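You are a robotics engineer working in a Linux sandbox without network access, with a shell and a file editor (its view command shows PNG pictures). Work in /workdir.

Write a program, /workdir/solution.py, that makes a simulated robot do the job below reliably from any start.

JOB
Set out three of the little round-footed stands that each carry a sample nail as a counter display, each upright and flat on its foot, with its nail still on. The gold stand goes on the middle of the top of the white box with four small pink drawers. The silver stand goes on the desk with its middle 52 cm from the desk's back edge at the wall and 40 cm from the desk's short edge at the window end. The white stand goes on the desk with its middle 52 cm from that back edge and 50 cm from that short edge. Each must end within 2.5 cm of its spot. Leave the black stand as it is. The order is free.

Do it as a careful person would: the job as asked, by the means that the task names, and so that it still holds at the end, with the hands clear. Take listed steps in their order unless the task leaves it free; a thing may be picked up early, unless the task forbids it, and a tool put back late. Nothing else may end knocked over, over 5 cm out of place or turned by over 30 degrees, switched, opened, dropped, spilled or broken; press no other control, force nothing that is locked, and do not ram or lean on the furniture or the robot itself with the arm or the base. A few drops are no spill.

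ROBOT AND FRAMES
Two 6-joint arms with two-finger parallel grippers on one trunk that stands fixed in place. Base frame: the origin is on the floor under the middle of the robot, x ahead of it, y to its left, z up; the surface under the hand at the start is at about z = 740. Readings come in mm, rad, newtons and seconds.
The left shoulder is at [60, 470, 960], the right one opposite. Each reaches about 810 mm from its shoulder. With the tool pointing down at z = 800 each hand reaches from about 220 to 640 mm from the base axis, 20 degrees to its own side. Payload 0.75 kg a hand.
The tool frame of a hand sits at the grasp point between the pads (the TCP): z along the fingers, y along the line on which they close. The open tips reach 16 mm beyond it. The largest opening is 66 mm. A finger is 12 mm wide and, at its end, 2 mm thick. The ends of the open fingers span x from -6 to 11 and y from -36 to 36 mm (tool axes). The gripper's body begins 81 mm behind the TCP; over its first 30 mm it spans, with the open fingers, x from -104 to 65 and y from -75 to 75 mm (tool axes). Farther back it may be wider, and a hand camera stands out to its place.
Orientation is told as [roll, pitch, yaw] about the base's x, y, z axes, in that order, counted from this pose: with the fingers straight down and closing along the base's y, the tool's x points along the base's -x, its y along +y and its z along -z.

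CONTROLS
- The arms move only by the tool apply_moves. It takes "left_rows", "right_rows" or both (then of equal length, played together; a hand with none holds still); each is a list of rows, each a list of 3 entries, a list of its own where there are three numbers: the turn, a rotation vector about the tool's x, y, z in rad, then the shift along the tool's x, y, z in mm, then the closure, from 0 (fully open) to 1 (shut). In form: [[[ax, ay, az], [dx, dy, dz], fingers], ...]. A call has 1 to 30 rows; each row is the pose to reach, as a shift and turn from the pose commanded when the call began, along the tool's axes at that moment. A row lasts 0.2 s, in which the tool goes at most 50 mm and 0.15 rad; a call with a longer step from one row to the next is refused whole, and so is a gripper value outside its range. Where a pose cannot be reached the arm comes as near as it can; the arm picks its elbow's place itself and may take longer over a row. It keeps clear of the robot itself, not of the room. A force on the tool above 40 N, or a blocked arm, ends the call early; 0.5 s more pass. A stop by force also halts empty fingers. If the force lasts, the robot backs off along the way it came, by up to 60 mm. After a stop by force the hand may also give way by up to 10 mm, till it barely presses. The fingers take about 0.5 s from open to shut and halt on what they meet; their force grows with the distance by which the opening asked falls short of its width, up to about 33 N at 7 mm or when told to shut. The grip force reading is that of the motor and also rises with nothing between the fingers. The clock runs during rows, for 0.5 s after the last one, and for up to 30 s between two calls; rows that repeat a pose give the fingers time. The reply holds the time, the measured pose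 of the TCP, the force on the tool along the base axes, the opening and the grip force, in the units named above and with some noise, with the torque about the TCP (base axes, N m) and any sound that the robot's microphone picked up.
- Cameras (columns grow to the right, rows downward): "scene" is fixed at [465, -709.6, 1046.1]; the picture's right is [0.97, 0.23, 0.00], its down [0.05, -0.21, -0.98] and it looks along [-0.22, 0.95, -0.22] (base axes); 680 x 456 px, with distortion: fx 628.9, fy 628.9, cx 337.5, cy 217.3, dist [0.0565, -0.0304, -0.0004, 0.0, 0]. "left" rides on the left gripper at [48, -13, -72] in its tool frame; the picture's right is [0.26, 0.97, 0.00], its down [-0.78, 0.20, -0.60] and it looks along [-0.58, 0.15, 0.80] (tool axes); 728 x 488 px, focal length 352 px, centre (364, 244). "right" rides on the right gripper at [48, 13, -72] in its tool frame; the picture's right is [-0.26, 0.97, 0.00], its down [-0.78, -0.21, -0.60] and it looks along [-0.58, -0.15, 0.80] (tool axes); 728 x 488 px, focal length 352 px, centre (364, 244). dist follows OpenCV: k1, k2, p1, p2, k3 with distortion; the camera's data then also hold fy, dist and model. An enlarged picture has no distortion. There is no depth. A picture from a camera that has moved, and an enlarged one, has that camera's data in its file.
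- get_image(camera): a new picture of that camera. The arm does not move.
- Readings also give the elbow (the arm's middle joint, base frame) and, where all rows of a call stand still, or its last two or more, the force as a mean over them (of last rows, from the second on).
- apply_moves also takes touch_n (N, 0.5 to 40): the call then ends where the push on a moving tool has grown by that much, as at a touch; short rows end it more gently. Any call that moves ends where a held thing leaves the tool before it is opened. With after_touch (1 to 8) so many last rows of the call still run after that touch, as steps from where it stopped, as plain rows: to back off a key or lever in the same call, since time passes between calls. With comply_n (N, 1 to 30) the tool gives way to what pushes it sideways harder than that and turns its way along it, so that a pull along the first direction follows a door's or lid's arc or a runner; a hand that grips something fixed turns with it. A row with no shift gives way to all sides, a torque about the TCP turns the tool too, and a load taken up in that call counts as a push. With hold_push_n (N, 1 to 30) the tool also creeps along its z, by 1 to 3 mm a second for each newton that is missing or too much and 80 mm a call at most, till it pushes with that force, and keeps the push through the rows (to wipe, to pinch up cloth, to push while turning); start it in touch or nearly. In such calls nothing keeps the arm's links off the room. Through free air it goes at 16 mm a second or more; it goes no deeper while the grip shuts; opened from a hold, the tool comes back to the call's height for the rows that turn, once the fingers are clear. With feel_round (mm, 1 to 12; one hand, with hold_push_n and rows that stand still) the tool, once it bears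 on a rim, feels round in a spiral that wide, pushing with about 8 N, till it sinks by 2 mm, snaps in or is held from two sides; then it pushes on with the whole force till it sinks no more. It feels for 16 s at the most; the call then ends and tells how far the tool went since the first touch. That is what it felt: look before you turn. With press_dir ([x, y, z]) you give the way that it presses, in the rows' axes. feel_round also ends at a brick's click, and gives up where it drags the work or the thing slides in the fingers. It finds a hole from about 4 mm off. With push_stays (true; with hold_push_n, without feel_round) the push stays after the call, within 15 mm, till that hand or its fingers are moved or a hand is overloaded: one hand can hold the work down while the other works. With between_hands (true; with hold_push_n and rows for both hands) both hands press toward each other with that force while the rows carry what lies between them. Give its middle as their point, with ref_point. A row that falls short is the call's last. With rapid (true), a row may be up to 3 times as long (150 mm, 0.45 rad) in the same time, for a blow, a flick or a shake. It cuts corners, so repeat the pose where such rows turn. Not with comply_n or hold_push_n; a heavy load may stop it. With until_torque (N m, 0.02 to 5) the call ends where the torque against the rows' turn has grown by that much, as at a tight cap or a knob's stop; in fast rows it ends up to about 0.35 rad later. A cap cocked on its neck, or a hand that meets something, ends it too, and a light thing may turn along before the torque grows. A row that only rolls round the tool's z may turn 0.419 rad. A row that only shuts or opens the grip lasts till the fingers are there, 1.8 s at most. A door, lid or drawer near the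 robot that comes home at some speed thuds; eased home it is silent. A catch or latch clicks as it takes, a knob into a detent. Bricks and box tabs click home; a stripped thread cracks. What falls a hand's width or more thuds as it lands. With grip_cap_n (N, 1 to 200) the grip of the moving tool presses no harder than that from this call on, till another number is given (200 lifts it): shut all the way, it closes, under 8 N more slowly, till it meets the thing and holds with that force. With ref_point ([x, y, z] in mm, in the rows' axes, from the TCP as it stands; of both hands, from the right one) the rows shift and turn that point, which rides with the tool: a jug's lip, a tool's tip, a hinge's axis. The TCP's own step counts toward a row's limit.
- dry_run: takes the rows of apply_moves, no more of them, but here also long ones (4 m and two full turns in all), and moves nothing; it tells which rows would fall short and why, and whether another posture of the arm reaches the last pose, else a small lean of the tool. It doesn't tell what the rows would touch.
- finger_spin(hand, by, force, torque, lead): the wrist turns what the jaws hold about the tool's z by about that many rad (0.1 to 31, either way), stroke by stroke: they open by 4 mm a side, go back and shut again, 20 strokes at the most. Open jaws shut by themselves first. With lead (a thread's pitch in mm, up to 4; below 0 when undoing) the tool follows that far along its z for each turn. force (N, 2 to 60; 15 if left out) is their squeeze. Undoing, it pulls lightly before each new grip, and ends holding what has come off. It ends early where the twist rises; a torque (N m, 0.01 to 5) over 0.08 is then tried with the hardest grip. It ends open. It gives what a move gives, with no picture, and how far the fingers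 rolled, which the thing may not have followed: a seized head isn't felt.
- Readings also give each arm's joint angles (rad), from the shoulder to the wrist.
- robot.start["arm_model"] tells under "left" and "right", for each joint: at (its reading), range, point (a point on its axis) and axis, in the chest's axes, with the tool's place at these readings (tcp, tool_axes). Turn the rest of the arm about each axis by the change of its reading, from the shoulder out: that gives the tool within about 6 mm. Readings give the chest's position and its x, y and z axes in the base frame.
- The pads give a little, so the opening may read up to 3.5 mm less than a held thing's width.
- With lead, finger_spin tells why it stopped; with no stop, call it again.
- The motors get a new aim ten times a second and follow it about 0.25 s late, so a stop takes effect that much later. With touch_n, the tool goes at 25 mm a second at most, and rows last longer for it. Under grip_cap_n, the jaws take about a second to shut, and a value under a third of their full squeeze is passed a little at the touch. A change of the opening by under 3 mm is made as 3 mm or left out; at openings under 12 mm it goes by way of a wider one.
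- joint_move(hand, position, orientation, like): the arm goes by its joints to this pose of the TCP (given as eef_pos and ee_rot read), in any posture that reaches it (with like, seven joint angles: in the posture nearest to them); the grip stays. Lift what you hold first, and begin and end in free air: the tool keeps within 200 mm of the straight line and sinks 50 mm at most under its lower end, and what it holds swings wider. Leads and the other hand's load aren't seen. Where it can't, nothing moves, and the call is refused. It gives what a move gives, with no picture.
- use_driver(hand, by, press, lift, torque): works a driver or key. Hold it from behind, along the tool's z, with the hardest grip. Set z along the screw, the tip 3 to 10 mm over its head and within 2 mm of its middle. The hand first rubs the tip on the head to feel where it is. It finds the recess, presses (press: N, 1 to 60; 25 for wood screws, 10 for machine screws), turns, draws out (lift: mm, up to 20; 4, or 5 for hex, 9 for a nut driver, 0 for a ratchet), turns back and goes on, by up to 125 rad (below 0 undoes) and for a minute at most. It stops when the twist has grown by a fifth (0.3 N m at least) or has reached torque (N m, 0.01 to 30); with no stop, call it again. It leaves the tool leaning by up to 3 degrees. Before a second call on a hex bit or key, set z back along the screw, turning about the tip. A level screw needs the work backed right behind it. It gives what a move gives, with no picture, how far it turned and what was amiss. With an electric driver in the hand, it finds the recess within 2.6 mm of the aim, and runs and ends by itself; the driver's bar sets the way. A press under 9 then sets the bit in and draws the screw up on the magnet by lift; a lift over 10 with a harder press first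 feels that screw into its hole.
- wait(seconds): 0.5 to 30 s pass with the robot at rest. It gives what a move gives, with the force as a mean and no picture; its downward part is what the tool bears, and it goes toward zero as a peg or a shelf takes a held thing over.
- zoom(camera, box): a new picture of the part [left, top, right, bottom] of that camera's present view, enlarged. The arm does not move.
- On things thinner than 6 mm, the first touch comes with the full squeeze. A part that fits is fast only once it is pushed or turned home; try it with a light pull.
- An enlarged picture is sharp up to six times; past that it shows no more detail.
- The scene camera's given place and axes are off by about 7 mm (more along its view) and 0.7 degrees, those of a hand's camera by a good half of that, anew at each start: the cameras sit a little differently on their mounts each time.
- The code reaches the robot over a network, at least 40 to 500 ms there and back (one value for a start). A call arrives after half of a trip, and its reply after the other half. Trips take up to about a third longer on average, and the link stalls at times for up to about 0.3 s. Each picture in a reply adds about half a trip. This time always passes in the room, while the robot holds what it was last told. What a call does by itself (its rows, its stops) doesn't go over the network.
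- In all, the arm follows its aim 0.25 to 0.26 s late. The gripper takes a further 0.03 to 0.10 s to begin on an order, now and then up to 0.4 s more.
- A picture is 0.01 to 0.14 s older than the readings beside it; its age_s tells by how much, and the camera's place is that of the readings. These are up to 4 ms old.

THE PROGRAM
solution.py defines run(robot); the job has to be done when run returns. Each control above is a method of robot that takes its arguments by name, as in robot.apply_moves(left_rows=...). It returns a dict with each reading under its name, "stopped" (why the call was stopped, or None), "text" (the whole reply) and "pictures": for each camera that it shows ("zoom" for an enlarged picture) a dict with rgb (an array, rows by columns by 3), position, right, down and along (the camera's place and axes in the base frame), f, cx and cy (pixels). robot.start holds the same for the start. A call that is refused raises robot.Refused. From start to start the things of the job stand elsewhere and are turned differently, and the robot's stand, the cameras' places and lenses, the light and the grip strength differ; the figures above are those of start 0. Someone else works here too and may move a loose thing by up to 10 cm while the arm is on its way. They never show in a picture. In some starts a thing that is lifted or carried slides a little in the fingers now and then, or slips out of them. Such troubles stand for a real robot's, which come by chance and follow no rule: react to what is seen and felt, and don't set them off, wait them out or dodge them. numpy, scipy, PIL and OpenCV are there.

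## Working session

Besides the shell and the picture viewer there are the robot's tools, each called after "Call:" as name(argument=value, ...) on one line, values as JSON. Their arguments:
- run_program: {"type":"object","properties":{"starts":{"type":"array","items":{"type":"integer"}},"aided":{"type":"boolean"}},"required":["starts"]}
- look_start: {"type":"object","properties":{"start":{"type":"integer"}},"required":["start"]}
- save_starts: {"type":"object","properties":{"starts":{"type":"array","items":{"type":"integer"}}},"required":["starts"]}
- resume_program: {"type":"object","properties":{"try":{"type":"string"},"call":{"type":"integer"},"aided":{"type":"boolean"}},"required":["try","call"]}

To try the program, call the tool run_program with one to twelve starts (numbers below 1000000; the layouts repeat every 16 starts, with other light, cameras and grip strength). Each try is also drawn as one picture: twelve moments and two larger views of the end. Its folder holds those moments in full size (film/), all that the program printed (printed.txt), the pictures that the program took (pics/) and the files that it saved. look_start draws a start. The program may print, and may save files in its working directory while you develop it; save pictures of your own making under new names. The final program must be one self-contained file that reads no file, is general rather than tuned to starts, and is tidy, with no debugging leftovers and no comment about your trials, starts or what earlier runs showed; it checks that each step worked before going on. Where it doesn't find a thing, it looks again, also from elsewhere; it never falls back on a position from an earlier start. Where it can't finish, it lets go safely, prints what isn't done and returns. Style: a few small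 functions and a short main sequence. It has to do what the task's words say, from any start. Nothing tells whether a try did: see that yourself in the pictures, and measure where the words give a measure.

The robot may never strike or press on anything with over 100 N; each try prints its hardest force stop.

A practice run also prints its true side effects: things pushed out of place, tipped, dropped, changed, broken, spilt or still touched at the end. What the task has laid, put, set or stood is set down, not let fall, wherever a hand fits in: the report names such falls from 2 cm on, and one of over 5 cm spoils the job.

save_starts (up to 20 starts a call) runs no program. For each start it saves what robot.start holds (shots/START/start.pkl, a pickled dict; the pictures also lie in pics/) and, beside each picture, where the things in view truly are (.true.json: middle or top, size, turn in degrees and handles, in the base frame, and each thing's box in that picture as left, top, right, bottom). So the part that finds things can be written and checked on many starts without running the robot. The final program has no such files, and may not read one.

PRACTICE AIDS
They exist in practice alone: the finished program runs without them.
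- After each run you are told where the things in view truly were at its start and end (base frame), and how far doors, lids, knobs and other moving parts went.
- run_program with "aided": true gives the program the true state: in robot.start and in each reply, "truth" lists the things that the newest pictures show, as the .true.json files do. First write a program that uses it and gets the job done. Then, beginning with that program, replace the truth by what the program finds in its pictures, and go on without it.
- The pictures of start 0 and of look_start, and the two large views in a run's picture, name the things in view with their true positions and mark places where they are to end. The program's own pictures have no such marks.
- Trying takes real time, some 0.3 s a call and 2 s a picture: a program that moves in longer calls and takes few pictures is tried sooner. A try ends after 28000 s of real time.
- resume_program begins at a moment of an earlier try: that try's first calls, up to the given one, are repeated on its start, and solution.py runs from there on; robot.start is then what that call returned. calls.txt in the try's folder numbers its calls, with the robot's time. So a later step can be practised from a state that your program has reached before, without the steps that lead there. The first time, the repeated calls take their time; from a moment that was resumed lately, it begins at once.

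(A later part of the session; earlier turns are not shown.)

```bash
cd /workdir && cat build.sh && cat -n dev/main.py | sed -n 1,460p
```

```text
#!/bin/bash
# dev: main + logging harness ; final: strip note() and DEV lines
if [ "$1" = final ]; then grep -v -e '^ *note(' -e '# DEV$' dev/main.py > solution.py; else cat dev/main.py dev/harness.py > solution.py; fi
python3 -m py_compile solution.py && wc -l solution.py
     1	"""Set the gold, silver and white nail stands out as a counter display.
     2	
     3	The left hand's camera surveys the desk; the desk's own edges set its axes right.
     4	Each stand is taken by the bulb of its stem under the eye of a hand camera, carried
     5	low and set down by feel. A new survey then checks it and shows what is left to do.
     6	Lengths are in mm, in the base frame.
     7	"""
     8	from collections import namedtuple
     9	from contextlib import contextmanager
    10	from itertools import product
    11	
    12	import cv2
    13	import numpy as np
    14	from scipy.spatial.transform import Rotation
    15	
    16	DESK_SPOTS = {"silver": (520, 400), "white": (520, 500)}  # from the back edge, from the window end
    17	ORDER = "silver", "white", "gold"
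    18	CLOSE_ENOUGH = 10, 10, 11, 12, 14, 16, 18  # for a stand that has been tried 0, 1, 2, ... times
    19	CLEAR_FIT = 0.28  # a nail or box that fits its outline less well is looked at again from elsewhere
    20	
    21	DESK_Z = 740.0
    22	WALL_SHADOW = 7  # the wood's colour fades out this far short of the back edge
    23	BOX_SIZE = np.array([167.0, 112.0, 91.0])
    24	STAND_RADIUS, STAND_HEIGHT, BULB_HEIGHT, NAIL_HEIGHT = 22, 47, 28.5, 45.5
    25	# Rings of a stand: height, radius, first and last bearing from the side that faces the camera, marks.
    26	FOOT_ARCS = [(0.5, 22, -85, 85, 16), (5.3, 22, -70, 70, 10), (5, 21.8, 95, 150, 7), (5, 21.8, -150, -95, 7)]
    27	STEM_ARCS = [(12.4, 8.3, -90, 90, 7), (19.6, 4.5, -50, 50, 3), (27.8, 7.6, -105, 105, 10), (36.5, 3.8, 0, 0, 0)]
    28	
    29	UP = np.array([0.0, 0.0, 1.0])
    30	FLAT = np.array([1.0, 1.0, 0.0])
    31	FINGERS_DOWN = np.diag([-1.0, 1.0, -1.0])
    32	PAD = np.array([3.0, 0.0, 4.0])  # middle of the pads, tool frame
    33	APPROACH = np.array([-0.2, 0.0, 1.0])  # keeps a stand in the hand camera's sight, tool frame
    34	WIDE_OPEN, WORK_OPENING, GRIP_FORCE = 66, 48, 15  # open fingers must not be able to pinch a foot
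    35	HAND_LENGTH, WRIST_REACH, WRIST_TURN = 200, 565, 100
    36	TRUNK_FRONT, TRUNK_TOP = 177, 840
    37	TRAVEL_Z = DESK_Z + 215
    38	# Where the left hand surveys from: place and yaw; and the leans that sweep its camera over the desk.
    39	VIEWPOINTS = [((210, 110, 1140), -4), ((230, 50, 1090), 2), ((215, 170, 1170), -10), ((215, 60, 1130), -13)]
    40	EDGE_LEAN, SWEEP = -4, [(22, 0), (22, -16), (14, -16), (6, -16), (-3, -16)]
    41	
    42	
    43	class Trouble(Exception):
    44	    """A step did not work out."""
    45	
    46	
    47	Colour = namedtuple("Colour", "name shade")
    48	Stand = namedtuple("Stand", "foot yaw nail_fit colour")
    49	Scene = namedtuple("Scene", "corner box stands")
    50	Plan = namedtuple("Plan", "arm pick place")
    51	
    52	
    53	# ---- Numerical helpers ----
    54	
    55	def unit(v):
    56	    return v / np.linalg.norm(v, axis=-1, keepdims=True)
    57	
    58	
    59	def heading(angle):
    60	    return np.stack([np.cos(angle), np.sin(angle), np.zeros_like(angle)], -1)
    61	
    62	
    63	def circle(radius):
    64	    return radius * heading(np.linspace(0, 2 * np.pi, 36, endpoint=False))
    65	
    66	
    67	def apart(a, b):
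    68	    """Distance in the plane of the desk."""
    69	    return np.linalg.norm(a[..., :2] - b[..., :2], axis=-1)
    70	
    71	
    72	def attitude(yaw, lean):
    73	    """Tool axes for a yaw and an outward lean of the fingers, in degrees."""
    74	    return Rotation.from_euler("xyz", [0, -lean, yaw], degrees=True).as_matrix() @ FINGERS_DOWN
    75	
    76	
    77	def grid(*axes):
    78	    return np.stack(np.meshgrid(*axes, indexing="ij"), -1).reshape(-1, len(axes))
    79	
    80	
    81	def around(guess, spread, count=3000):
    82	    return guess + np.random.default_rng(0).uniform(-1, 1, (count, len(spread))) * spread
    83	
    84	
    85	def in_chunks(score, rows):
    86	    return np.concatenate([score(part) for part in np.array_split(rows, len(rows) // 4000 + 1)])
    87	
    88	
    89	def maximise(score, trials, rounds=30, size=200):
    90	    """Breed the best of the trial rows, within their bounds; return the best row and its score."""
    91	    rng = np.random.default_rng(0)
    92	    values, low, high = in_chunks(score, trials), trials.min(0), trials.max(0)
    93	    for _ in range(rounds):
    94	        keep = np.argsort(-values)[:size // 4]
    95	        a, b, c = trials[rng.choice(keep, (3, size))]
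    96	        fresh = np.clip(a + rng.uniform(0.05, 0.8, (size, 1)) * (b - c), low, high)
    97	        trials, values = np.vstack([trials[keep], fresh]), np.r_[values[keep], score(fresh)]
    98	    return trials[values.argmax()], values.max()
    99	
   100	
   101	# ---- Pictures; pixel places and directions are complex numbers, column + 1j * row ----
   102	
   103	def smooth(channel, blur=1.5):
   104	    return cv2.GaussianBlur(channel, (0, 0), blur)
   105	
   106	
   107	def gradient(channel, blur):
   108	    rows, columns = np.gradient(smooth(channel, blur))
   109	    return columns + 1j * rows
   110	
   111	
   112	def local_peak(size, blur):
   113	    return cv2.dilate(np.float32(size), np.ones((2 * round(1.5 * blur) + 1,) * 2))
   114	
   115	
   116	def sample(field, pixels):
   117	    """Field values at a table of pixel places; zero outside the picture."""
   118	    if np.iscomplexobj(field):
   119	        return sample(field.real, pixels) + 1j * sample(field.imag, pixels)
   120	    return cv2.remap(np.float32(field), np.float32(pixels.real), np.float32(pixels.imag), cv2.INTER_LINEAR)
   121	
   122	
   123	class View:
   124	    """A hand camera's picture, with its place and axes."""
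   125	
   126	    def __init__(self, picture, tcp):
   127	        self.rgb, self.tcp = np.float32(picture["rgb"]), tcp
   128	        self.f, self.centre = picture["f"], complex(picture["cx"] - 0.5, picture["cy"] - 0.5)
   129	        self.pos = np.array(picture["position"], float)
   130	        self.axes = np.array([picture["right"], picture["down"], picture["along"]], float)
   131	        self.turned = np.eye(3)
   132	        red, green, blue = np.log(self.rgb + 15).transpose(2, 0, 1)
   133	        self.light, self.warmth, self.pinkness = (red + green + blue) / 3, red - blue, (red + blue) / 2 - green
   134	        self.free = np.pad(np.ones(np.subtract(red.shape, 6), np.float32), 3)
   135	
   136	    def project(self, points):
   137	        seen = (points - self.pos) @ self.axes.T
   138	        return self.centre + self.f * (seen[..., 0] + 1j * seen[..., 1]) / np.maximum(seen[..., 2], 1)
   139	
   140	    def turn(self, axes):
   141	        """Turn the camera about the grasp point so that these axes become the base's."""
   142	        self.axes, self.turned = self.axes @ axes, self.turned @ axes
   143	        self.pos = self.tcp + (self.pos - self.tcp) @ axes
   144	
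   145	    def hide(self, points):
   146	        pixels = self.project(points)
   147	        hull = cv2.convexHull(np.int32(np.c_[pixels.real, pixels.imag]))
   148	        cv2.fillConvexPoly(self.free, hull, 0)
   149	        cv2.polylines(self.free, [hull], True, 0, round(self.f / 25))
   150	
   151	    def values(self, channel, points):
   152	        """The channel at those of the points that are in sight."""
   153	        pixels = self.project(points)[None]
   154	        seen = sample(self.free, pixels) > 0.99
   155	        return sample(channel, pixels)[seen] if seen.any() else np.zeros(1)
   156	
   157	    def edges(self, blur):
   158	        """Edge strength (0 to 1) whose phase is twice the direction across the edge."""
   159	        field = gradient(self.light, blur) ** 2 + (2.5 * gradient(self.warmth, blur)) ** 2
   160	        return self.free * field / (local_peak(abs(field), blur) + (0.012 / blur) ** 2)
   161	
   162	    def match(self, edges, points, tangents):
   163	        """How well each outline point lies on an edge that runs along its tangent (-1 to 1)."""
   164	        pixels = self.project(points)
   165	        along = self.project(points + tangents) - pixels
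   166	        return -(sample(edges, pixels) * np.exp(-2j * np.angle(along))).real
   167	
   168	
   169	def finger_edges(side, opening):
   170	    """Corners of a finger's silhouette in the tool frame, from its root round the tip and back."""
   171	    corners = np.array([[22.6, 24.8, -49], [7.1, 3.9, 16], [7.1, 0, 16], [-2.1, 0, 16], [-27.7, 6.8, -59],
   172	                        [-10, 40, -75]])
   173	    return (corners + [0, opening / 2, 0]) * [1, side, 1]
   174	
   175	
   176	def camera_seat(view, tool, opening):
   177	    """How far the camera truly sits from its given place (tool axes), and how well the open fingers then fit."""
   178	    points, outward = [], []
   179	    for side in (-1, 1):
   180	        root, tip, inner, lower, lower_root, _ = finger_edges(side, opening) @ tool.T + view.tcp
   181	        for start, end, share, count in (tip, root, 0.4, 12), (inner, lower, 1, 6), (lower, lower_root, 0.4, 12):
   182	            line = np.linspace(start, start + share * (end - start), count + 2)[1:-1]
   183	            pixels = view.project(line)
   184	            normal = 1j * (pixels[-1] - pixels[0])
   185	            inside = view.project((tip + root + lower + lower_root) / 4) - pixels[0]
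   186	            points += list(line)
   187	            outward += [-normal / abs(normal) * np.sign((inside / normal).real)] * count
   188	
   189	    def score(shifts):
   190	        pixels = view.project(np.array(points) - (shifts @ tool.T)[:, None])
   191	        return (sample(slope, pixels) * np.conj(outward)).real.mean(1)
   192	
   193	    seat = np.zeros(3)
   194	    for blur, spread, count in (3, 16, 30000), (1.5, 2, 1000):
   195	        slope = gradient(view.light, blur)
   196	        slope /= local_peak(abs(slope), blur) + 0.2 / blur
   197	        seat, fit = maximise(score, around(seat, [spread] * 3, count))
   198	    return seat, fit
   199	
   200	
   201	# ---- The desk ----
   202	
   203	def desk_colour(view):
   204	    """Typical light and warmth of the desk's wood in this view."""
   205	    wood = grid(np.arange(240, 600, 10), np.arange(-350, 350, 10), [DESK_Z])
   206	    return [np.median(view.values(channel, wood)) for channel in (view.light, view.warmth)]
   207	
   208	
   209	def border_fields(view, blur):
   210	    """Steps onto the desk: from something darker, and from something greyer."""
   211	    light, warmth = desk_colour(view)
   212	    vivid = (smooth(view.warmth) > warmth + 0.3) | (smooth(view.light) < light - 1.1)
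   213	    brighter, warmer = gradient(np.exp(view.light - light), blur), gradient(view.warmth, blur)
   214	    brighter /= local_peak(abs(brighter), blur) + 0.12 / blur
   215	    warmer *= (1 - local_peak(vivid, 1.5 * blur)) / (local_peak(abs(warmer), blur) + 0.025 / blur)
   216	    return view.free * brighter, view.free * warmer
   217	
   218	
   219	def border_support(view, fields, lines, inward):
   220	    """Share of each line's points that lie on a step onto the desk."""
   221	    pixels = view.project(lines)
   222	    normal = 1j * np.gradient(pixels, axis=-1)
   223	    normal *= np.sign(((view.project(lines + inward) - pixels) * normal.conj()).real)
   224	    return np.max([(sample(field, pixels) * np.exp(-1j * np.angle(normal))).real for field in fields], 0).mean(-1)
   225	
   226	
   227	def find_border(view, fields, inward, span, place, spread, skew):
   228	    """Best straight border with the desk on this side; returns the plane of sight to it and its support."""
   229	    axis = np.argmax(np.abs(inward))
   230	
   231	    def lines(rows):
   232	        points = np.full((len(rows), 120, 3), DESK_Z)
   233	        points[..., 1 - axis] = np.linspace(*span, 120)
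   234	        points[..., axis] = rows[:, :1] + rows[:, 1:] * np.linspace(-1, 1, 120)
   235	        return points
   236	
   237	    best, support = maximise(lambda rows: border_support(view, fields, lines(rows), inward),
   238	                             around([place, 0], [spread, skew]), rounds=15)
   239	    return unit(np.cross(*(lines(best[None])[0, [0, -1]] - view.pos))), support
   240	
   241	
   242	def find_corner(view):
   243	    """Set the view right by the desk's front, back and window-end edges; return the corner of the last two."""
   244	    front, back, end, depth = 220, 1100, 450, 260
   245	    limits = (170, 70), (380, 130), (250, 35)
   246	    for blur in 3, 2, 1.3:
   247	        brighter, warmer = border_fields(view, blur)
   248	        either = [brighter, warmer] if blur < 3 else [brighter]
   249	        planes, support = zip(find_border(view, [brighter], [1, 0, 0], (end - 600, end), front, *limits[0]),
   250	                              find_border(view, [warmer], [-1, 0, 0], (end - 600, end), back, *limits[1]),
   251	                              find_border(view, either, [0, -1, 0], (front, front + depth), end, *limits[2]))
   252	        y = unit(np.cross(planes[0], planes[1]))
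   253	        x = unit(np.cross(y, planes[2]))
   254	        x, y = x * np.sign(x[0]), y * np.sign(y[1])
   255	        axes = np.c_[x, y, np.cross(x, y)]
   256	        view.turn(axes)
   257	        if not Rotation.from_matrix(view.turned).magnitude() < 0.2:
   258	            return None
   259	        front, back, end = [view.pos[k] + n[2] * (view.pos[2] - DESK_Z) / n[k]
   260	                            for n, k in zip(planes @ axes, (0, 0, 1))]
   261	        limits, depth = ((8, 8), (20, 20), (25, 25)), back - front
   262	    note("corner", [front, back, end], support, Rotation.from_matrix(view.turned).as_rotvec(degrees=True))
   263	    return np.array([back, end, DESK_Z]) if np.all(np.greater(support, [0.17, 0.2, 0.14])) else None
   264	
   265	
   266	def work_area(corner, step):
   267	    """The x and y values over the front half of the desk, where the hands reach."""
   268	    return np.arange(TRUNK_FRONT, corner[0] - 410, step), np.arange(-450, corner[1], step)
   269	
   270	
   271	def align(view, corner):
   272	    """Turn the view a little, so that the desk's edges run from the known corner."""
   273	    steps = np.linspace(0, 1, 120)[:, None]
   274	    back, end = corner - steps * [0, 600, 0], corner - steps * [800, 0, 0]
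   275	
   276	    def score(rows):
   277	        turns = Rotation.from_rotvec(-rows, degrees=True).as_matrix()
   278	        return (border_support(view, [warmer], view.tcp + (back - view.tcp) @ turns, [-1, 0, 0])
   279	                + border_support(view, [brighter, warmer], view.tcp + (end - view.tcp) @ turns, [0, -1, 0])
   280	                - 0.02 * (rows ** 2).sum(1))
   281	
   282	    brighter, warmer = border_fields(view, 1.5)
   283	    best, support = maximise(score, around(np.zeros(3), [2, 2, 2], 1500), rounds=12)
   284	    note("align", best, support)
   285	    view.turn(Rotation.from_rotvec(best, degrees=True).as_matrix())
   286	
   287	
   288	# ---- The box; a box is x, y, z of the middle of its top, and its yaw ----
   289	
   290	def box_points(boxes, spots):
   291	    """Places of spots (-1 to 1 along both sides) on the tops of these boxes."""
   292	    along, across = (spots * BOX_SIZE[:2] / 2).T[..., None]
   293	    return boxes[:, None, :3] + along * heading(boxes[:, 3:]) + across * heading(boxes[:, 3:] + np.pi / 2)
   294	
   295	
   296	def beyond_box(box, points):
   297	    """How far the points lie beyond the box's ends, sides and top; below zero within."""
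   298	    local = (points - box[:3]) @ Rotation.from_rotvec(box[3] * UP).as_matrix()
   299	    return np.concatenate([abs(local[..., :2]) - BOX_SIZE[:2] / 2, local[..., 2:]], -1)
   300	
   301	
   302	def box_score(view, blur):
   303	    """A score for box tops: a bright outline round a plain face."""
   304	    steps = np.linspace(-0.92, 0.92, 12)
   305	    rim = np.vstack([grid([-1, 1], steps), grid([-1, 1], steps)[:, ::-1]])
   306	    onward = rim + 0.01 * np.trunc(rim[:, ::-1]) * [1, -1]
   307	    face = grid(np.linspace(-0.86, 0.86, 8), np.linspace(-0.8, 0.8, 5))
   308	    slope = gradient(view.light - view.pinkness, blur)
   309	    slope *= view.free / (local_peak(abs(slope), blur) + 0.02 / blur)
   310	    not_gold = view.free * (1 - local_peak(view.warmth - 2 * view.pinkness > 0.8, 3))
   311	
   312	    def score(boxes):
   313	        pixels = view.project(box_points(boxes, face))
   314	        weights = sample(not_gold, pixels) + 1e-6
   315	        flaws = 3 * np.maximum(sample(view.pinkness, pixels) - 0.06, 0)
   316	        for values in sample(view.light, pixels), 3 * sample(view.warmth, pixels):
   317	            flaws += abs(values - np.average(values, 1, weights)[:, None])
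   318	        pixels = view.project(box_points(boxes, rim))
   319	        inward = (sample(slope, pixels) * np.exp(-1j * np.angle(view.project(box_points(boxes, onward)) - pixels))).imag
   320	        sides = (inward * abs(inward)).reshape(len(boxes), 4, -1).mean(2)
   321	        return np.sort(sides) @ [0.3, 0.4, 0.2, 0.1] - np.average(flaws, 1, weights)
   322	
   323	    return score
   324	
   325	
   326	def find_box(view, corner):
   327	    trials = grid(*work_area(corner, 14), [DESK_Z + BOX_SIZE[2]], np.arange(0, 3.3, 0.15))
   328	    box, fit = maximise(box_score(view, 5), trials, rounds=8)
   329	    for blur, spread in (4, [8, 8, 0, 0.1]), (2, [4, 4, 0, 0.04]):
   330	        box, fit = maximise(box_score(view, blur), around(box, spread, 800), rounds=10)
   331	    note("box", box, fit)
   332	    return box, fit
   333	
   334	
   335	def edge_near(view, spot):
   336	    """Whether the surface round the spot shows a step in shade or colour, as at the box's edge; seams do not count."""
   337	    shade = cv2.morphologyEx(smooth(view.light, 1), cv2.MORPH_CLOSE, np.ones((15, 15)))
   338	    patch = spot + grid(np.arange(-32, 33), np.arange(-32, 33), [0])
   339	    clear = 1 - local_peak(1 - view.free, 7)
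   340	    in_shade, in_colour = [np.percentile(view.values(clear * abs(steps), patch[apart(patch, spot) < 32]), 98)
   341	                           for steps in (gradient(shade, 1.5) - gradient(shade, 4), gradient(view.warmth, 3))]
   342	    note("STEP", 1000 * in_shade, 1000 * in_colour, spot)
   343	    return in_shade > 0.011 or in_colour > 0.008
   344	
   345	
   346	# ---- The stands ----
   347	
   348	def arc_marks(arcs):
   349	    """Rows of height, radius and bearing along the arcs."""
   350	    return np.array([(z, r, bearing) for z, r, *sweep in arcs for bearing in np.radians(np.linspace(*sweep))])
   351	
   352	
   353	def stem_marks(ray):
   354	    """Marks where a line of sight grazes the stem."""
   355	    marks = []
   356	    for (z0, r0, *_), (z1, r1, *_) in zip(STEM_ARCS, STEM_ARCS[1:]):
   357	        graze = (r1 - r0) / (z1 - z0) * ray[2] / np.hypot(*ray[:2])
   358	        if abs(graze) < 0.45:
   359	            marks += [(z0 + t * (z1 - z0), r0 + t * (r1 - r0), side * np.arccos(graze))
   360	                      for t in (0.2, 0.5, 0.8) for side in (-1, 1)]
   361	    return np.reshape(marks, (-1, 3))
   362	
   363	
   364	def stand_outline(view, marks, feet, ups=UP[None]):
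   365	    """Points and tangents of the marks on stands with these foot middles and axes."""
   366	    feet, ups = feet[:, None], unit(ups)[:, None]
   367	    side = unit(np.cross(ups, view.pos - feet))
   368	    front = np.cross(side, ups)
   369	    height, radius, bearing = marks.T[..., None]
   370	    cos, sin = np.cos(bearing), np.sin(bearing)
   371	    return feet + height * ups + radius * (cos * front + sin * side), 0.1 * (cos * side - sin * front)
   372	
   373	
   374	def colour_of(view, foot):
   375	    """Colour of a stand's foot, judged against what lies round it; it has no name if it is none of theirs."""
   376	    x, y, _ = view.pos - foot
   377	    on, off = foot + 9 * UP + 15 * heading(np.arctan2(y, x) + np.linspace(-2, 2, 31)), foot + circle(36)
   378	    light, warmth = [view.values(channel, on) - np.median(view.values(channel, off))
   379	                     for channel in (smooth(view.light, 1), smooth(view.warmth, 1))]
   380	    shade = np.percentile(light, [50, 80]).mean()
   381	    glitter = abs(np.diff(light, 2)).sum() / len(light)
   382	    glaring = np.median(view.values(view.rgb.min(2), on)) > 240
   383	    signs = {"gold": np.median(warmth) > 0.35, "black": shade < -1.05, "silver": glitter > 0.06,
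   384	             "white": glaring or np.median(light) - 2 * np.median(warmth) > 0.04}
   385	    return Colour(next((name for name in signs if signs[name]), None), shade)
   386	
   387	
   388	def fit_stand(view, foot, across, deep):
   389	    """Foot middle and axis of the stand near this place, and how well it fits."""
   390	    ray = unit(view.pos - foot)
   391	    side = unit(np.cross(UP, ray))
   392	    basis = np.array([side, np.cross(side, UP), ray])
   393	    marks = np.vstack([arc_marks(FOOT_ARCS + STEM_ARCS), stem_marks(ray)])
   394	    millimetre = view.f / np.linalg.norm(view.pos - foot)
   395	
   396	    def score(rows):
   397	        feet = foot + rows[:, :3] @ basis
   398	        doubt = 2 * (rows[:, 3:5] ** 2).sum(1) + 0.0004 * (feet[:, 2] - foot[2]) ** 2
   399	        return view.match(edges, *stand_outline(view, marks, feet, rows[:, 3:])).mean(1) - doubt
   400	
   401	    pose = np.r_[0, 0, 0, UP]
   402	    for blur, spread in (millimetre, [across, across, deep, 0, 0, 0]), (1.5, [2, 3, min(deep, 7), 0.12, 0.12, 0]):
   403	        edges = view.edges(blur)
   404	        pose, fit = maximise(score, around(pose, spread, 5000 + 20 * int(spread[0]) ** 2))
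   405	    return foot + pose[:3] @ basis, unit(pose[3:]), fit
   406	
   407	
   408	def fit_nail(view, top):
   409	    """Direction of the nail about this point, and how well its outline fits."""
   410	    along, across = (np.sign(circle(1)) * abs(circle(1)) ** 0.6).T[:2, :, None]
   411	    edges = view.edges(1.5)
   412	
   413	    def score(rows):
   414	        points = (rows[:, None, :3] + 13 * along * (heading(rows[:, 3:]) + 0.14 * UP)
   415	                  + 7 * across * heading(rows[:, 3:] + np.pi / 2))
   416	        tangents = 0.02 * (np.roll(points, -1, 1) - np.roll(points, 1, 1))
   417	        return np.average(view.match(edges, points, tangents), 1, np.linalg.norm(tangents, axis=-1))
   418	
   419	    best, fit = maximise(score, around([*top, 0], [2, 2, 1, np.pi]))
   420	    return best[3], fit
   421	
   422	
   423	def likely_feet(view, corner, box, count=10):
   424	    """Places on the desk and the box that look most like the foot of a stand, best first."""
   425	    edges, marks = view.edges(1.2), arc_marks(FOOT_ARCS)
   426	    feet = grid(*work_area(corner, 3), [DESK_Z])
   427	    feet[beyond_box(box, feet).max(1) < 0, 2] = box[2]
   428	    values = in_chunks(lambda part: view.match(edges, *stand_outline(view, marks, part)).mean(1), feet)
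   429	    for _ in range(count):
   430	        foot, likeness = feet[values.argmax()], values.max()
   431	        values[apart(feet, foot) < 30] = -1
   432	        if len(view.values(view.light, foot + grid([-18, 18], [-18, 18], [0, STAND_HEIGHT]))) >= 7:
   433	            yield foot, likeness
   434	
   435	
   436	def by_name(sightings):
   437	    """Of each stand the sighting that shows its nail best. Of the two glossy stands, the darker is the black one."""
   438	    distinct = []
   439	    for stand in sorted(sightings, key=lambda stand: -stand.nail_fit):
   440	        if all(apart(stand.foot, other.foot) > 35 for other in distinct):
   441	            distinct.append(stand)
   442	    stands = {stand.colour.name: stand for stand in reversed(distinct)}
   443	    glossy = [stand for stand in distinct if stand.colour.name in ("black", "silver")][:2]
   444	    if len(glossy) == 2:
   445	        stands["black"], stands["silver"] = sorted(glossy, key=lambda stand: stand.colour.shade)
   446	    return stands
   447	
   448	
   449	def settled(stand):
   450	    return stand.nail_fit > CLEAR_FIT or stand.colour.name == "black"
   451	
   452	
   453	def find_stands(arm, view, corner, box, sightings):
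   454	    """Enlarge the likely places in this view that are not yet settled, and add the upright stands seen there."""
   455	    for guess, likeness in likely_feet(view, corner, box):
   456	        name = colour_of(view, guess).name
   457	        sought = name and not {name, "silver"} <= set(by_name(sightings))
   458	        known = any(apart(guess, stand.foot) < 35 for stand in sightings if settled(stand))
   459	        note("  cand", guess, likeness, name)
   460	        if known or likeness < (0.24 if sought else 0.35):
```

```bash
cd /workdir && cat -n dev/main.py | sed -n 460,900p
```

```text
   460	        if known or likeness < (0.24 if sought else 0.35):
   461	            continue
   462	        close = arm.enlarge(view, guess + 20 * UP)
   463	        foot, up, fit = fit_stand(close, guess, 7, 0)
   464	        stand = Stand(foot, *fit_nail(close, foot + NAIL_HEIGHT * up), colour_of(close, foot))
   465	        note("zoomed", stand.colour.name, foot, up, fit, stand.colour.shade, "nail", np.degrees(stand.yaw), stand.nail_fit)
   466	        if stand.colour.name and fit > (0.28 if stand.nail_fit > 0.45 else 0.35):
   467	            sightings.append(stand)
   468	
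   469	
   470	# ---- The arms ----
   471	
   472	class Arm:
   473	    """One arm with its camera. The joints are soft, so every move starts from the measured pose."""
   474	
   475	    def __init__(self, robot, name):
   476	        self.robot, self.name, self.side = robot, name, 1 if name == "left" else -1
   477	        self.shoulder = np.array([60.0, 470.0 * self.side, 960.0])
   478	        self.closure, self.seat, self.seat_fit = 0.0, np.zeros(3), 0
   479	        self.read(robot.start)
   480	        self.calibrate(robot.start["pictures"][name])
   481	
   482	    def read(self, reply):
   483	        self.tcp = np.array(reply[self.name + "_eef_pos"], float)
   484	        self.tool = Rotation.from_euler("xyz", reply[self.name + "_ee_rot"]).as_matrix() @ FINGERS_DOWN
   485	        self.opening = reply[self.name + "_opening"]
   486	
   487	    def play(self, shift, turn=np.zeros(3), stride=30, **options):
   488	        """One call: a shift along the base's axes and a turn about the tool's, then a short rest."""
   489	        count = int(max(np.linalg.norm(shift) / stride, np.linalg.norm(turn) / 0.1)) + 1
   490	        shares = list(np.arange(1, min(count, 29) + 1) / count)
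   491	        rows = [[(turn * share).tolist(), (shift @ self.tool * share).tolist(), self.closure]
   492	                for share in shares + shares[-1:]]
   493	        try:
   494	            reply = self.robot.apply_moves(**{self.name + "_rows": rows}, **options)
   495	        except self.robot.Refused as refusal:
   496	            raise Trouble(f"a move of the {self.name} arm was refused: {refusal}") from refusal
   497	        self.read(reply)
   498	        if reply["stopped"]:
   499	            raise Trouble(f"the {self.name} arm was stopped: {reply['stopped']}")
   500	
   501	    def move(self, target, tool=None, within=15, stride=30):
   502	        """Go to the pose, pushing on where friction holds the arm back."""
   503	        tool, gain = self.tool if tool is None else tool, 1
   504	        for _ in range(8):
   505	            start = self.tcp
   506	            self.play(gain * (target - start), Rotation.from_matrix(self.tool.T @ tool).as_rotvec(), stride)
   507	            left = np.linalg.norm(target - self.tcp)
   508	            if left < within:
   509	                return
   510	            gain = 1.7 if 0.7 * np.linalg.norm(target - start) < left < 6 else 1
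   511	        if left > within + 10:
   512	            raise Trouble(f"the {self.name} arm cannot get where it has to")
   513	
   514	    def grip(self, opening):
   515	        self.closure = 1 - opening / WIDE_OPEN
   516	        for _ in range(2):
   517	            self.play(np.zeros(3), grip_cap_n=GRIP_FORCE)
   518	
   519	    def rise(self):
   520	        if self.tcp[2] < TRAVEL_Z - 20:
   521	            self.move(self.tcp * FLAT + TRAVEL_Z * UP, within=25)
   522	
   523	    def park(self):
   524	        place = np.array([250.0, 400.0 * self.side, DESK_Z + 300])
   525	        if np.linalg.norm(self.tcp - place) > 40:
   526	            self.rise()
   527	            self.closure = 0.0
   528	            self.move(place, attitude(0, 0), within=30)
   529	
   530	    def calibrate(self, picture):
   531	        """Keep the camera's seat from the picture that has shown the fingers best."""
   532	        seat, fit = camera_seat(View(picture, self.tcp), self.tool, self.opening)
   533	        if fit > self.seat_fit:
   534	            self.seat, self.seat_fit = seat, fit
   535	            note("seat", self.name, seat, fit)
   536	
   537	    def view(self, picture):
   538	        view = View(picture, self.tcp)
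   539	        view.pos += self.tool @ self.seat
   540	        for side in (-1, 1):
   541	            view.hide(finger_edges(side, self.opening) @ self.tool.T + self.tcp)
   542	        return view
   543	
   544	    def look(self):
   545	        picture = self.robot.get_image(camera=self.name)["pictures"][self.name]
   546	        if self.closure < 1:
   547	            self.calibrate(picture)
   548	        return self.view(picture)
   549	
   550	    def enlarge(self, view, point):
   551	        """A new, enlarged picture of the part of the view round this point."""
   552	        size, pixel = np.array(view.light.shape[::-1]), view.project(point)
   553	        corner = np.clip([pixel.real, pixel.imag] - size / 8, 0, size * 3 / 4).astype(int)
   554	        reply = self.robot.zoom(camera=self.name, box=np.r_[corner, corner + size // 4].tolist())
   555	        close = self.view(reply["pictures"]["zoom"])
   556	        close.turn(view.turned)
   557	        return close
   558	
   559	
   560	# ---- Surveying ----
   561	
   562	def sight_corner(arm, place, yaw):
   563	    """Look at the desk's edges from this viewpoint; return the corrected view and the corner, or None."""
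   564	    arm.rise()
   565	    arm.closure = 0.0
   566	    arm.move(np.array(place, float), attitude(yaw, EDGE_LEAN))
   567	    view = arm.look()
   568	    return view, find_corner(view)
   569	
   570	
   571	def measure_corner(left, right):
   572	    """The desk's back corner at the window end, once two viewpoints agree on it."""
   573	    right.park()
   574	    corners = []
   575	    for viewpoint in VIEWPOINTS[1::-1] + VIEWPOINTS[2:] + VIEWPOINTS:
   576	        _, corner = sight_corner(left, *viewpoint)
   577	        if corner is not None:
   578	            for other in corners:
   579	                if apart(corner, other) < 15:
   580	                    return (corner + other) / 2
   581	            corners.append(corner)
   582	    raise Trouble("the desk's edges were not found")
   583	
   584	
   585	def sweep(arm, place, yaw, known_corner):
   586	    """Views over the desk from one viewpoint, far to near, each set right by the desk's edges."""
   587	    first, corner = sight_corner(arm, place, yaw)
   588	    if corner is None or apart(corner, known_corner) > 18:
   589	        return
   590	    for lean, turn in SWEEP:
   591	        arm.move(np.array(place, float), attitude(yaw + turn, lean))
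   592	        view = arm.look()
   593	        view.turn(first.turned)
   594	        align(view, corner)
   595	        yield view, corner
   596	
   597	
   598	def survey(left, right, known_corner):
   599	    """Find the box and the stands, going on to other viewpoints while something is missing or unclear."""
   600	    right.park()
   601	    box, box_fit, sightings, corner, clear = None, 0.2, [], known_corner, False
   602	    for viewpoint in VIEWPOINTS:
   603	        for view, corner in sweep(left, *viewpoint, known_corner):
   604	            box, box_fit = max((box, box_fit), find_box(view, corner), key=lambda found: found[1])
   605	            if box is not None:
   606	                find_stands(left, view, corner, box, sightings)
   607	            stands = by_name(sightings)
   608	            clear = box_fit > CLEAR_FIT and all(name in stands and settled(stands[name]) for name in ORDER)
   609	            if clear and "black" in stands:
   610	                break
   611	        if clear:
   612	            break
   613	    if box is None:
   614	        raise Trouble("the white box was not found")
   615	    return Scene((corner + known_corner) / 2, box, by_name(sightings))
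   616	
   617	
   618	def spot_of(scene, name):
   619	    return scene.corner + [WALL_SHADOW, 0, 0] - [*DESK_SPOTS[name], 0] if name in DESK_SPOTS else scene.box[:3]
   620	
   621	
   622	def unfinished(scene, tries):
   623	    return [name for name in ORDER if name not in scene.stands
   624	            or apart(scene.stands[name].foot, spot_of(scene, name)) > CLOSE_ENOUGH[tries[name]]]
   625	
   626	
   627	def next_stand(scene, tries):
   628	    """Of the stands that are out of place, in sight and have a free spot: the one that was tried least."""
   629	    ready = [name for name in unfinished(scene, tries)
   630	             if name in scene.stands and tries[name] < len(CLOSE_ENOUGH) - 1
   631	             and all(other == name or apart(stand.foot, spot_of(scene, name)) > 60
   632	                     for other, stand in scene.stands.items())]
   633	    return min(ready, key=tries.get, default=None)
   634	
   635	
   636	# ---- Planning ----
   637	
   638	def grasp_point(foot, tool, up=UP):
   639	    return foot + BULB_HEIGHT * up - tool @ PAD
   640	
   641	
   642	def hand_hull():
   643	    """Points round the working fingers, the gripper's body and its camera, in the tool frame."""
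   644	    depth, x, y = grid(np.arange(0, 100, 12), [-1, 0, 1], [-1, 1]).T
   645	    fingers = np.c_[2.5 + x * (4.5 + 0.29 * depth), y * (WORK_OPENING / 2 + 4 + 0.32 * depth), 16 - depth]
   646	    body = grid(np.linspace(-104, 65, 8), np.linspace(-70, 70, 7), [-81, -111])
   647	    return np.vstack([fingers, body, grid([30, 66], [-32, 0, 32], [-62])])
   648	
   649	
   650	def clearance(scene, name, points):
   651	    """Least distance of the points from the box, the other stands and the robot's trunk."""
   652	    beyond = [beyond_box(scene.box, points), points[:, ::2] - [TRUNK_FRONT, TRUNK_TOP]]
   653	    beyond += [np.c_[apart(points, stand.foot) - STAND_RADIUS, points[:, 2] - stand.foot[2] - STAND_HEIGHT]
   654	               for other, stand in scene.stands.items() if other != name]
   655	    return min((np.linalg.norm(np.maximum(gaps, 0), axis=1) + np.minimum(gaps.max(1), 0)).min() for gaps in beyond)
   656	
   657	
   658	def awkwardness(scene, name, arm, foot, tool):
   659	    """Cost of holding the stand at this place: grows with a stretched arm and with little room for the hand."""
   660	    tcp = grasp_point(foot, tool)
   661	    stretch = np.linalg.norm(tcp - HAND_LENGTH * tool[:, 2] - arm.shoulder) - WRIST_REACH
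   662	    squeeze = 22 - clearance(scene, name, tcp + hand_hull() @ tool.T)
   663	    return (max(stretch, 0) ** 2 + 2 * max(squeeze, 0) ** 2) / 10
   664	
   665	
   666	def plan_move(scene, name, arms):
   667	    """Choose the hand and its attitudes: closing across the nail, with one lean for taking and setting down."""
   668	    stand, spot = scene.stands[name], spot_of(scene, name)
   669	    options = []
   670	    for arm, lean, flip, skew in product(arms, range(-16, 41, 4), (-180, 0, 180), (-15, 0, 15)):
   671	        first = np.degrees(stand.yaw) + flip + skew
   672	        if abs(first) <= WRIST_TURN:
   673	            pick = attitude(first, lean)
   674	            cost = awkwardness(scene, name, arm, stand.foot, pick) + abs(skew) + abs(first) / 10
   675	            cost += abs(lean - 20) / 4 + 25 * (lean < 12)  # leaning fingers stay clear of the nail
   676	            for last in range(-90, 91, 10):
   677	                place = attitude(last, lean)
   678	                options.append((cost + awkwardness(scene, name, arm, spot, place) + abs(last - first) / 5,
   679	                                Plan(arm, pick, place)))
   680	    cost, plan = min(options, key=lambda option: option[0])
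   681	    note("plan", name, cost, plan.arm.name, *[Rotation.from_matrix(t @ FINGERS_DOWN).as_euler("xyz", degrees=True) for t in plan[1:]])
   682	    if cost > 300:
   683	        raise Trouble(f"no hand has the reach and the room for the {name} stand")
   684	    return plan
   685	
   686	
   687	def carry_height(scene, name):
   688	    """Level for the foot that clears everything on the straight way to the spot."""
   689	    start, spot = scene.stands[name].foot, spot_of(scene, name)
   690	    level = max(start[2], spot[2]) + 22
   691	    way = np.linspace(start, spot, 30)[3:-3] * FLAT
   692	    while clearance(scene, name, (way[:, None] + circle(STAND_RADIUS) + level * UP).reshape(-1, 3)) < 15:
   693	        level += 5
   694	    return level
   695	
   696	
   697	# ---- Handling ----
   698	
   699	def doubt(doubted, place, thing):
   700	    """Give up a surveyed place that looks wrong from close by, unless a second survey has borne it out."""
   701	    if all(apart(place, other) > 12 for other in doubted):
   702	        doubted.append(place)
   703	        raise Trouble(f"the {thing} does not seem to be where it was")
   704	
   705	
   706	def take(plan, name, surveyed, doubted):
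   707	    """Close in on the stand, looking at each stage, and grip the bulb of its stem."""
   708	    arm, tool, foot, up = plan.arm, plan.pick, surveyed, UP
   709	    arm.rise()
   710	    arm.closure = 1 - WORK_OPENING / WIDE_OPEN
   711	    hover = grasp_point(foot, tool) - 100 * tool @ APPROACH
   712	    arm.move(hover * FLAT + max(TRAVEL_Z, hover[2]) * UP, tool)
   713	    for back, within, across in (100, 6, 36), (45, 3, 12), (12, 2, 7), (0, 1.5, 6), (0, 1.2, 5), (0, 1.2, 5):
   714	        arm.move(grasp_point(foot, tool, up) - back * tool @ APPROACH, tool, within, stride=5 + back / 4)
   715	        view = arm.look()
   716	        foot, up, fit = fit_stand(view, foot, across, 8 + back / 12)
   717	        miss = np.linalg.norm(grasp_point(foot, arm.tool, up) - arm.tcp)
   718	        note("servo", back, foot, np.degrees(up[:2]), fit, *colour_of(view, foot), "miss", (grasp_point(foot, arm.tool, up) - arm.tcp) @ arm.tool)
   719	        if fit < 0.22 or (back > 40 and colour_of(view, foot).name != name):
   720	            raise Trouble(f"the {name} stand is not where it was")
   721	        if back > 40 and apart(foot, surveyed) > 32:
   722	            doubt(doubted, surveyed, f"{name} stand")
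   723	        if back == 45:
   724	            tool = Rotation.from_rotvec(np.cross(UP, up)).as_matrix() @ plan.pick
   725	        if miss < 2.5:
   726	            break
   727	    arm.grip(0)
   728	    check_hold(arm, name)
   729	
   730	
   731	def holds(arm):
   732	    return 4 < arm.opening < 20
   733	
   734	
   735	def check_hold(arm, name):
   736	    if not holds(arm):
   737	        raise Trouble(f"the {name} stand is not in the fingers")
   738	
   739	
   740	def carry(arm, name, target, tool):
   741	    """Go to the target in short legs, so that the soft arm keeps to the line."""
   742	    start, turn = arm.tcp, Rotation.from_matrix(arm.tool @ tool.T).as_rotvec()
   743	    for share in np.linspace(0, 1, int(np.linalg.norm(target - start) / 60) + 2)[1:]:
   744	        leg_tool = Rotation.from_rotvec(turn * (1 - share)).as_matrix() @ tool
   745	        arm.move(start + share * (target - start), leg_tool, within=4 if share == 1 else 8, stride=14)
   746	        check_hold(arm, name)
   747	
   748	
   749	def set_down(arm, name, target):
   750	    """Lower the stand in small steps until it stops sinking, and take the push off again.
   751	
   752	    Friction also makes the arm lag, so more lag is asked for high above the target and while it still creeps.
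   753	    """
   754	    lag, sunk, creeping = 0, 0, True
   755	    while lag < np.clip(4 + 1.5 * (arm.tcp[2] - target[2]), 4, 30) + 7 * creeping:
   756	        height = arm.tcp[2]
   757	        if height < target[2] - 14:
   758	            raise Trouble(f"nothing bears the {name} stand at its spot")
   759	        step = 3 if height < target[2] + 14 else 6
   760	        steer = np.clip(target - arm.tcp, -2, 2) * FLAT if lag == 0 else 0
   761	        arm.play(steer - step * UP)
   762	        check_hold(arm, name)
   763	        before, sunk = sunk, height - arm.tcp[2]
   764	        creeping = before + sunk > 1.4
   765	        lag = 0 if sunk > 0.6 * step else lag + step - sunk
   766	    note("touch", arm.tcp - target)
   767	    arm.play(min(lag + 3, 20) * UP)
   768	
   769	
   770	def let_go(arm):
   771	    """Open and go straight up: a soft arm that draws back dips at first, onto the stand's foot."""
   772	    arm.grip(WORK_OPENING)
   773	    arm.move(arm.tcp + 60 * UP, within=25, stride=8)
   774	
   775	
   776	def check_box(arm, name, above, tool, spot):
   777	    """Stop beside the spot with the held stand; tell whether the spot is well away from any edge."""
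   778	    side = np.sign(tool[:, 1] @ (arm.shoulder - above))
   779	    carry(arm, name, above + tool @ [16, 45 * side, 0] * FLAT, tool)
   780	    view = arm.look()
   781	    foot, _, _ = fit_stand(view, arm.tcp + arm.tool @ PAD - BULB_HEIGHT * UP, 12, 10)
   782	    view.hide(foot + 3 * UP + circle(STAND_RADIUS + 4))
   783	    return not edge_near(view, spot)
   784	
   785	
   786	def deliver(scene, name, plan, doubted):
   787	    """Carry the held stand by the surveyed offset to its spot and set it down; failing that, put it back."""
   788	    arm, foot, spot = plan.arm, scene.stands[name].foot, spot_of(scene, name)
   789	    origin, origin_tool = arm.tcp, arm.tool
   790	    drift, level = origin - grasp_point(foot, plan.pick), carry_height(scene, name)
   791	    target, tool = grasp_point(spot, plan.place) + drift, plan.place @ plan.pick.T @ origin_tool
   792	    lifted, above = origin + (level - foot[2]) * UP, target + (level - spot[2]) * UP
   793	    note("hold", drift, level, spot)
   794	    try:
   795	        carry(arm, name, lifted, origin_tool)
   796	        arm.look()  # DEV
   797	        if name not in DESK_SPOTS and not check_box(arm, name, above, tool, spot + drift):
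   798	            doubt(doubted, spot, "white box")
   799	        carry(arm, name, above, tool)
   800	        set_down(arm, name, target)
   801	    except Trouble:
   802	        if holds(arm):
   803	            carry(arm, name, arm.tcp * FLAT + lifted[2] * UP, arm.tool)
   804	            carry(arm, name, lifted, origin_tool)
   805	            set_down(arm, name, origin)
   806	        raise
   807	
   808	
   809	def move_stand(scene, name, arms, doubted):
   810	    plan = plan_move(scene, name, arms)
   811	    for arm in arms:
   812	        if arm is not plan.arm:
   813	            arm.park()
   814	    try:
   815	        take(plan, name, scene.stands[name].foot, doubted)
   816	        deliver(scene, name, plan, doubted)
   817	        plan.arm.look()  # DEV
   818	    finally:
   819	        let_go(plan.arm)
   820	        plan.arm.look()  # DEV
   821	
   822	
   823	@contextmanager
   824	def attempt():
   825	    """Report what goes wrong in a step, and go on after it."""
   826	    try:
   827	        yield
   828	    except Trouble as trouble:
   829	        note("TROUBLE", str(trouble))
   830	        print(f"Trouble: {trouble}.")
   831	
   832	
   833	def report(scene, tries):
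   834	    """Print what the last survey did not show as done."""
   835	    for name in ORDER:
   836	        if scene is None or name in unfinished(scene, tries):
   837	            print(f"Not done: the {name} stand was not seen upright on its spot.")
   838	        elif not settled(scene.stands[name]):
   839	            print(f"The {name} stand is on its spot, but its nail could not be made out.")
   840	
   841	
   842	def run(robot):
   843	    arms = Arm(robot, "left"), Arm(robot, "right")
   844	    scene, tries, doubted = None, dict.fromkeys(ORDER, 0), []
   845	    with attempt():
   846	        corner = measure_corner(*arms)
   847	        while True:
   848	            scene = survey(*arms, corner)
   849	            name = next_stand(scene, tries)
   850	            note("SCENE", scene.corner, scene.box, *[f"{n} {s.foot.round()}" for n, s in scene.stands.items()], unfinished(scene, tries))
   851	            if name is None:
   852	                break
   853	            tries[name] += 1
   854	            with attempt():
   855	                move_stand(scene, name, arms, doubted)
   856	    for arm in arms:
   857	        with attempt():
   858	            arm.park()
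   859	    report(scene, tries)
```

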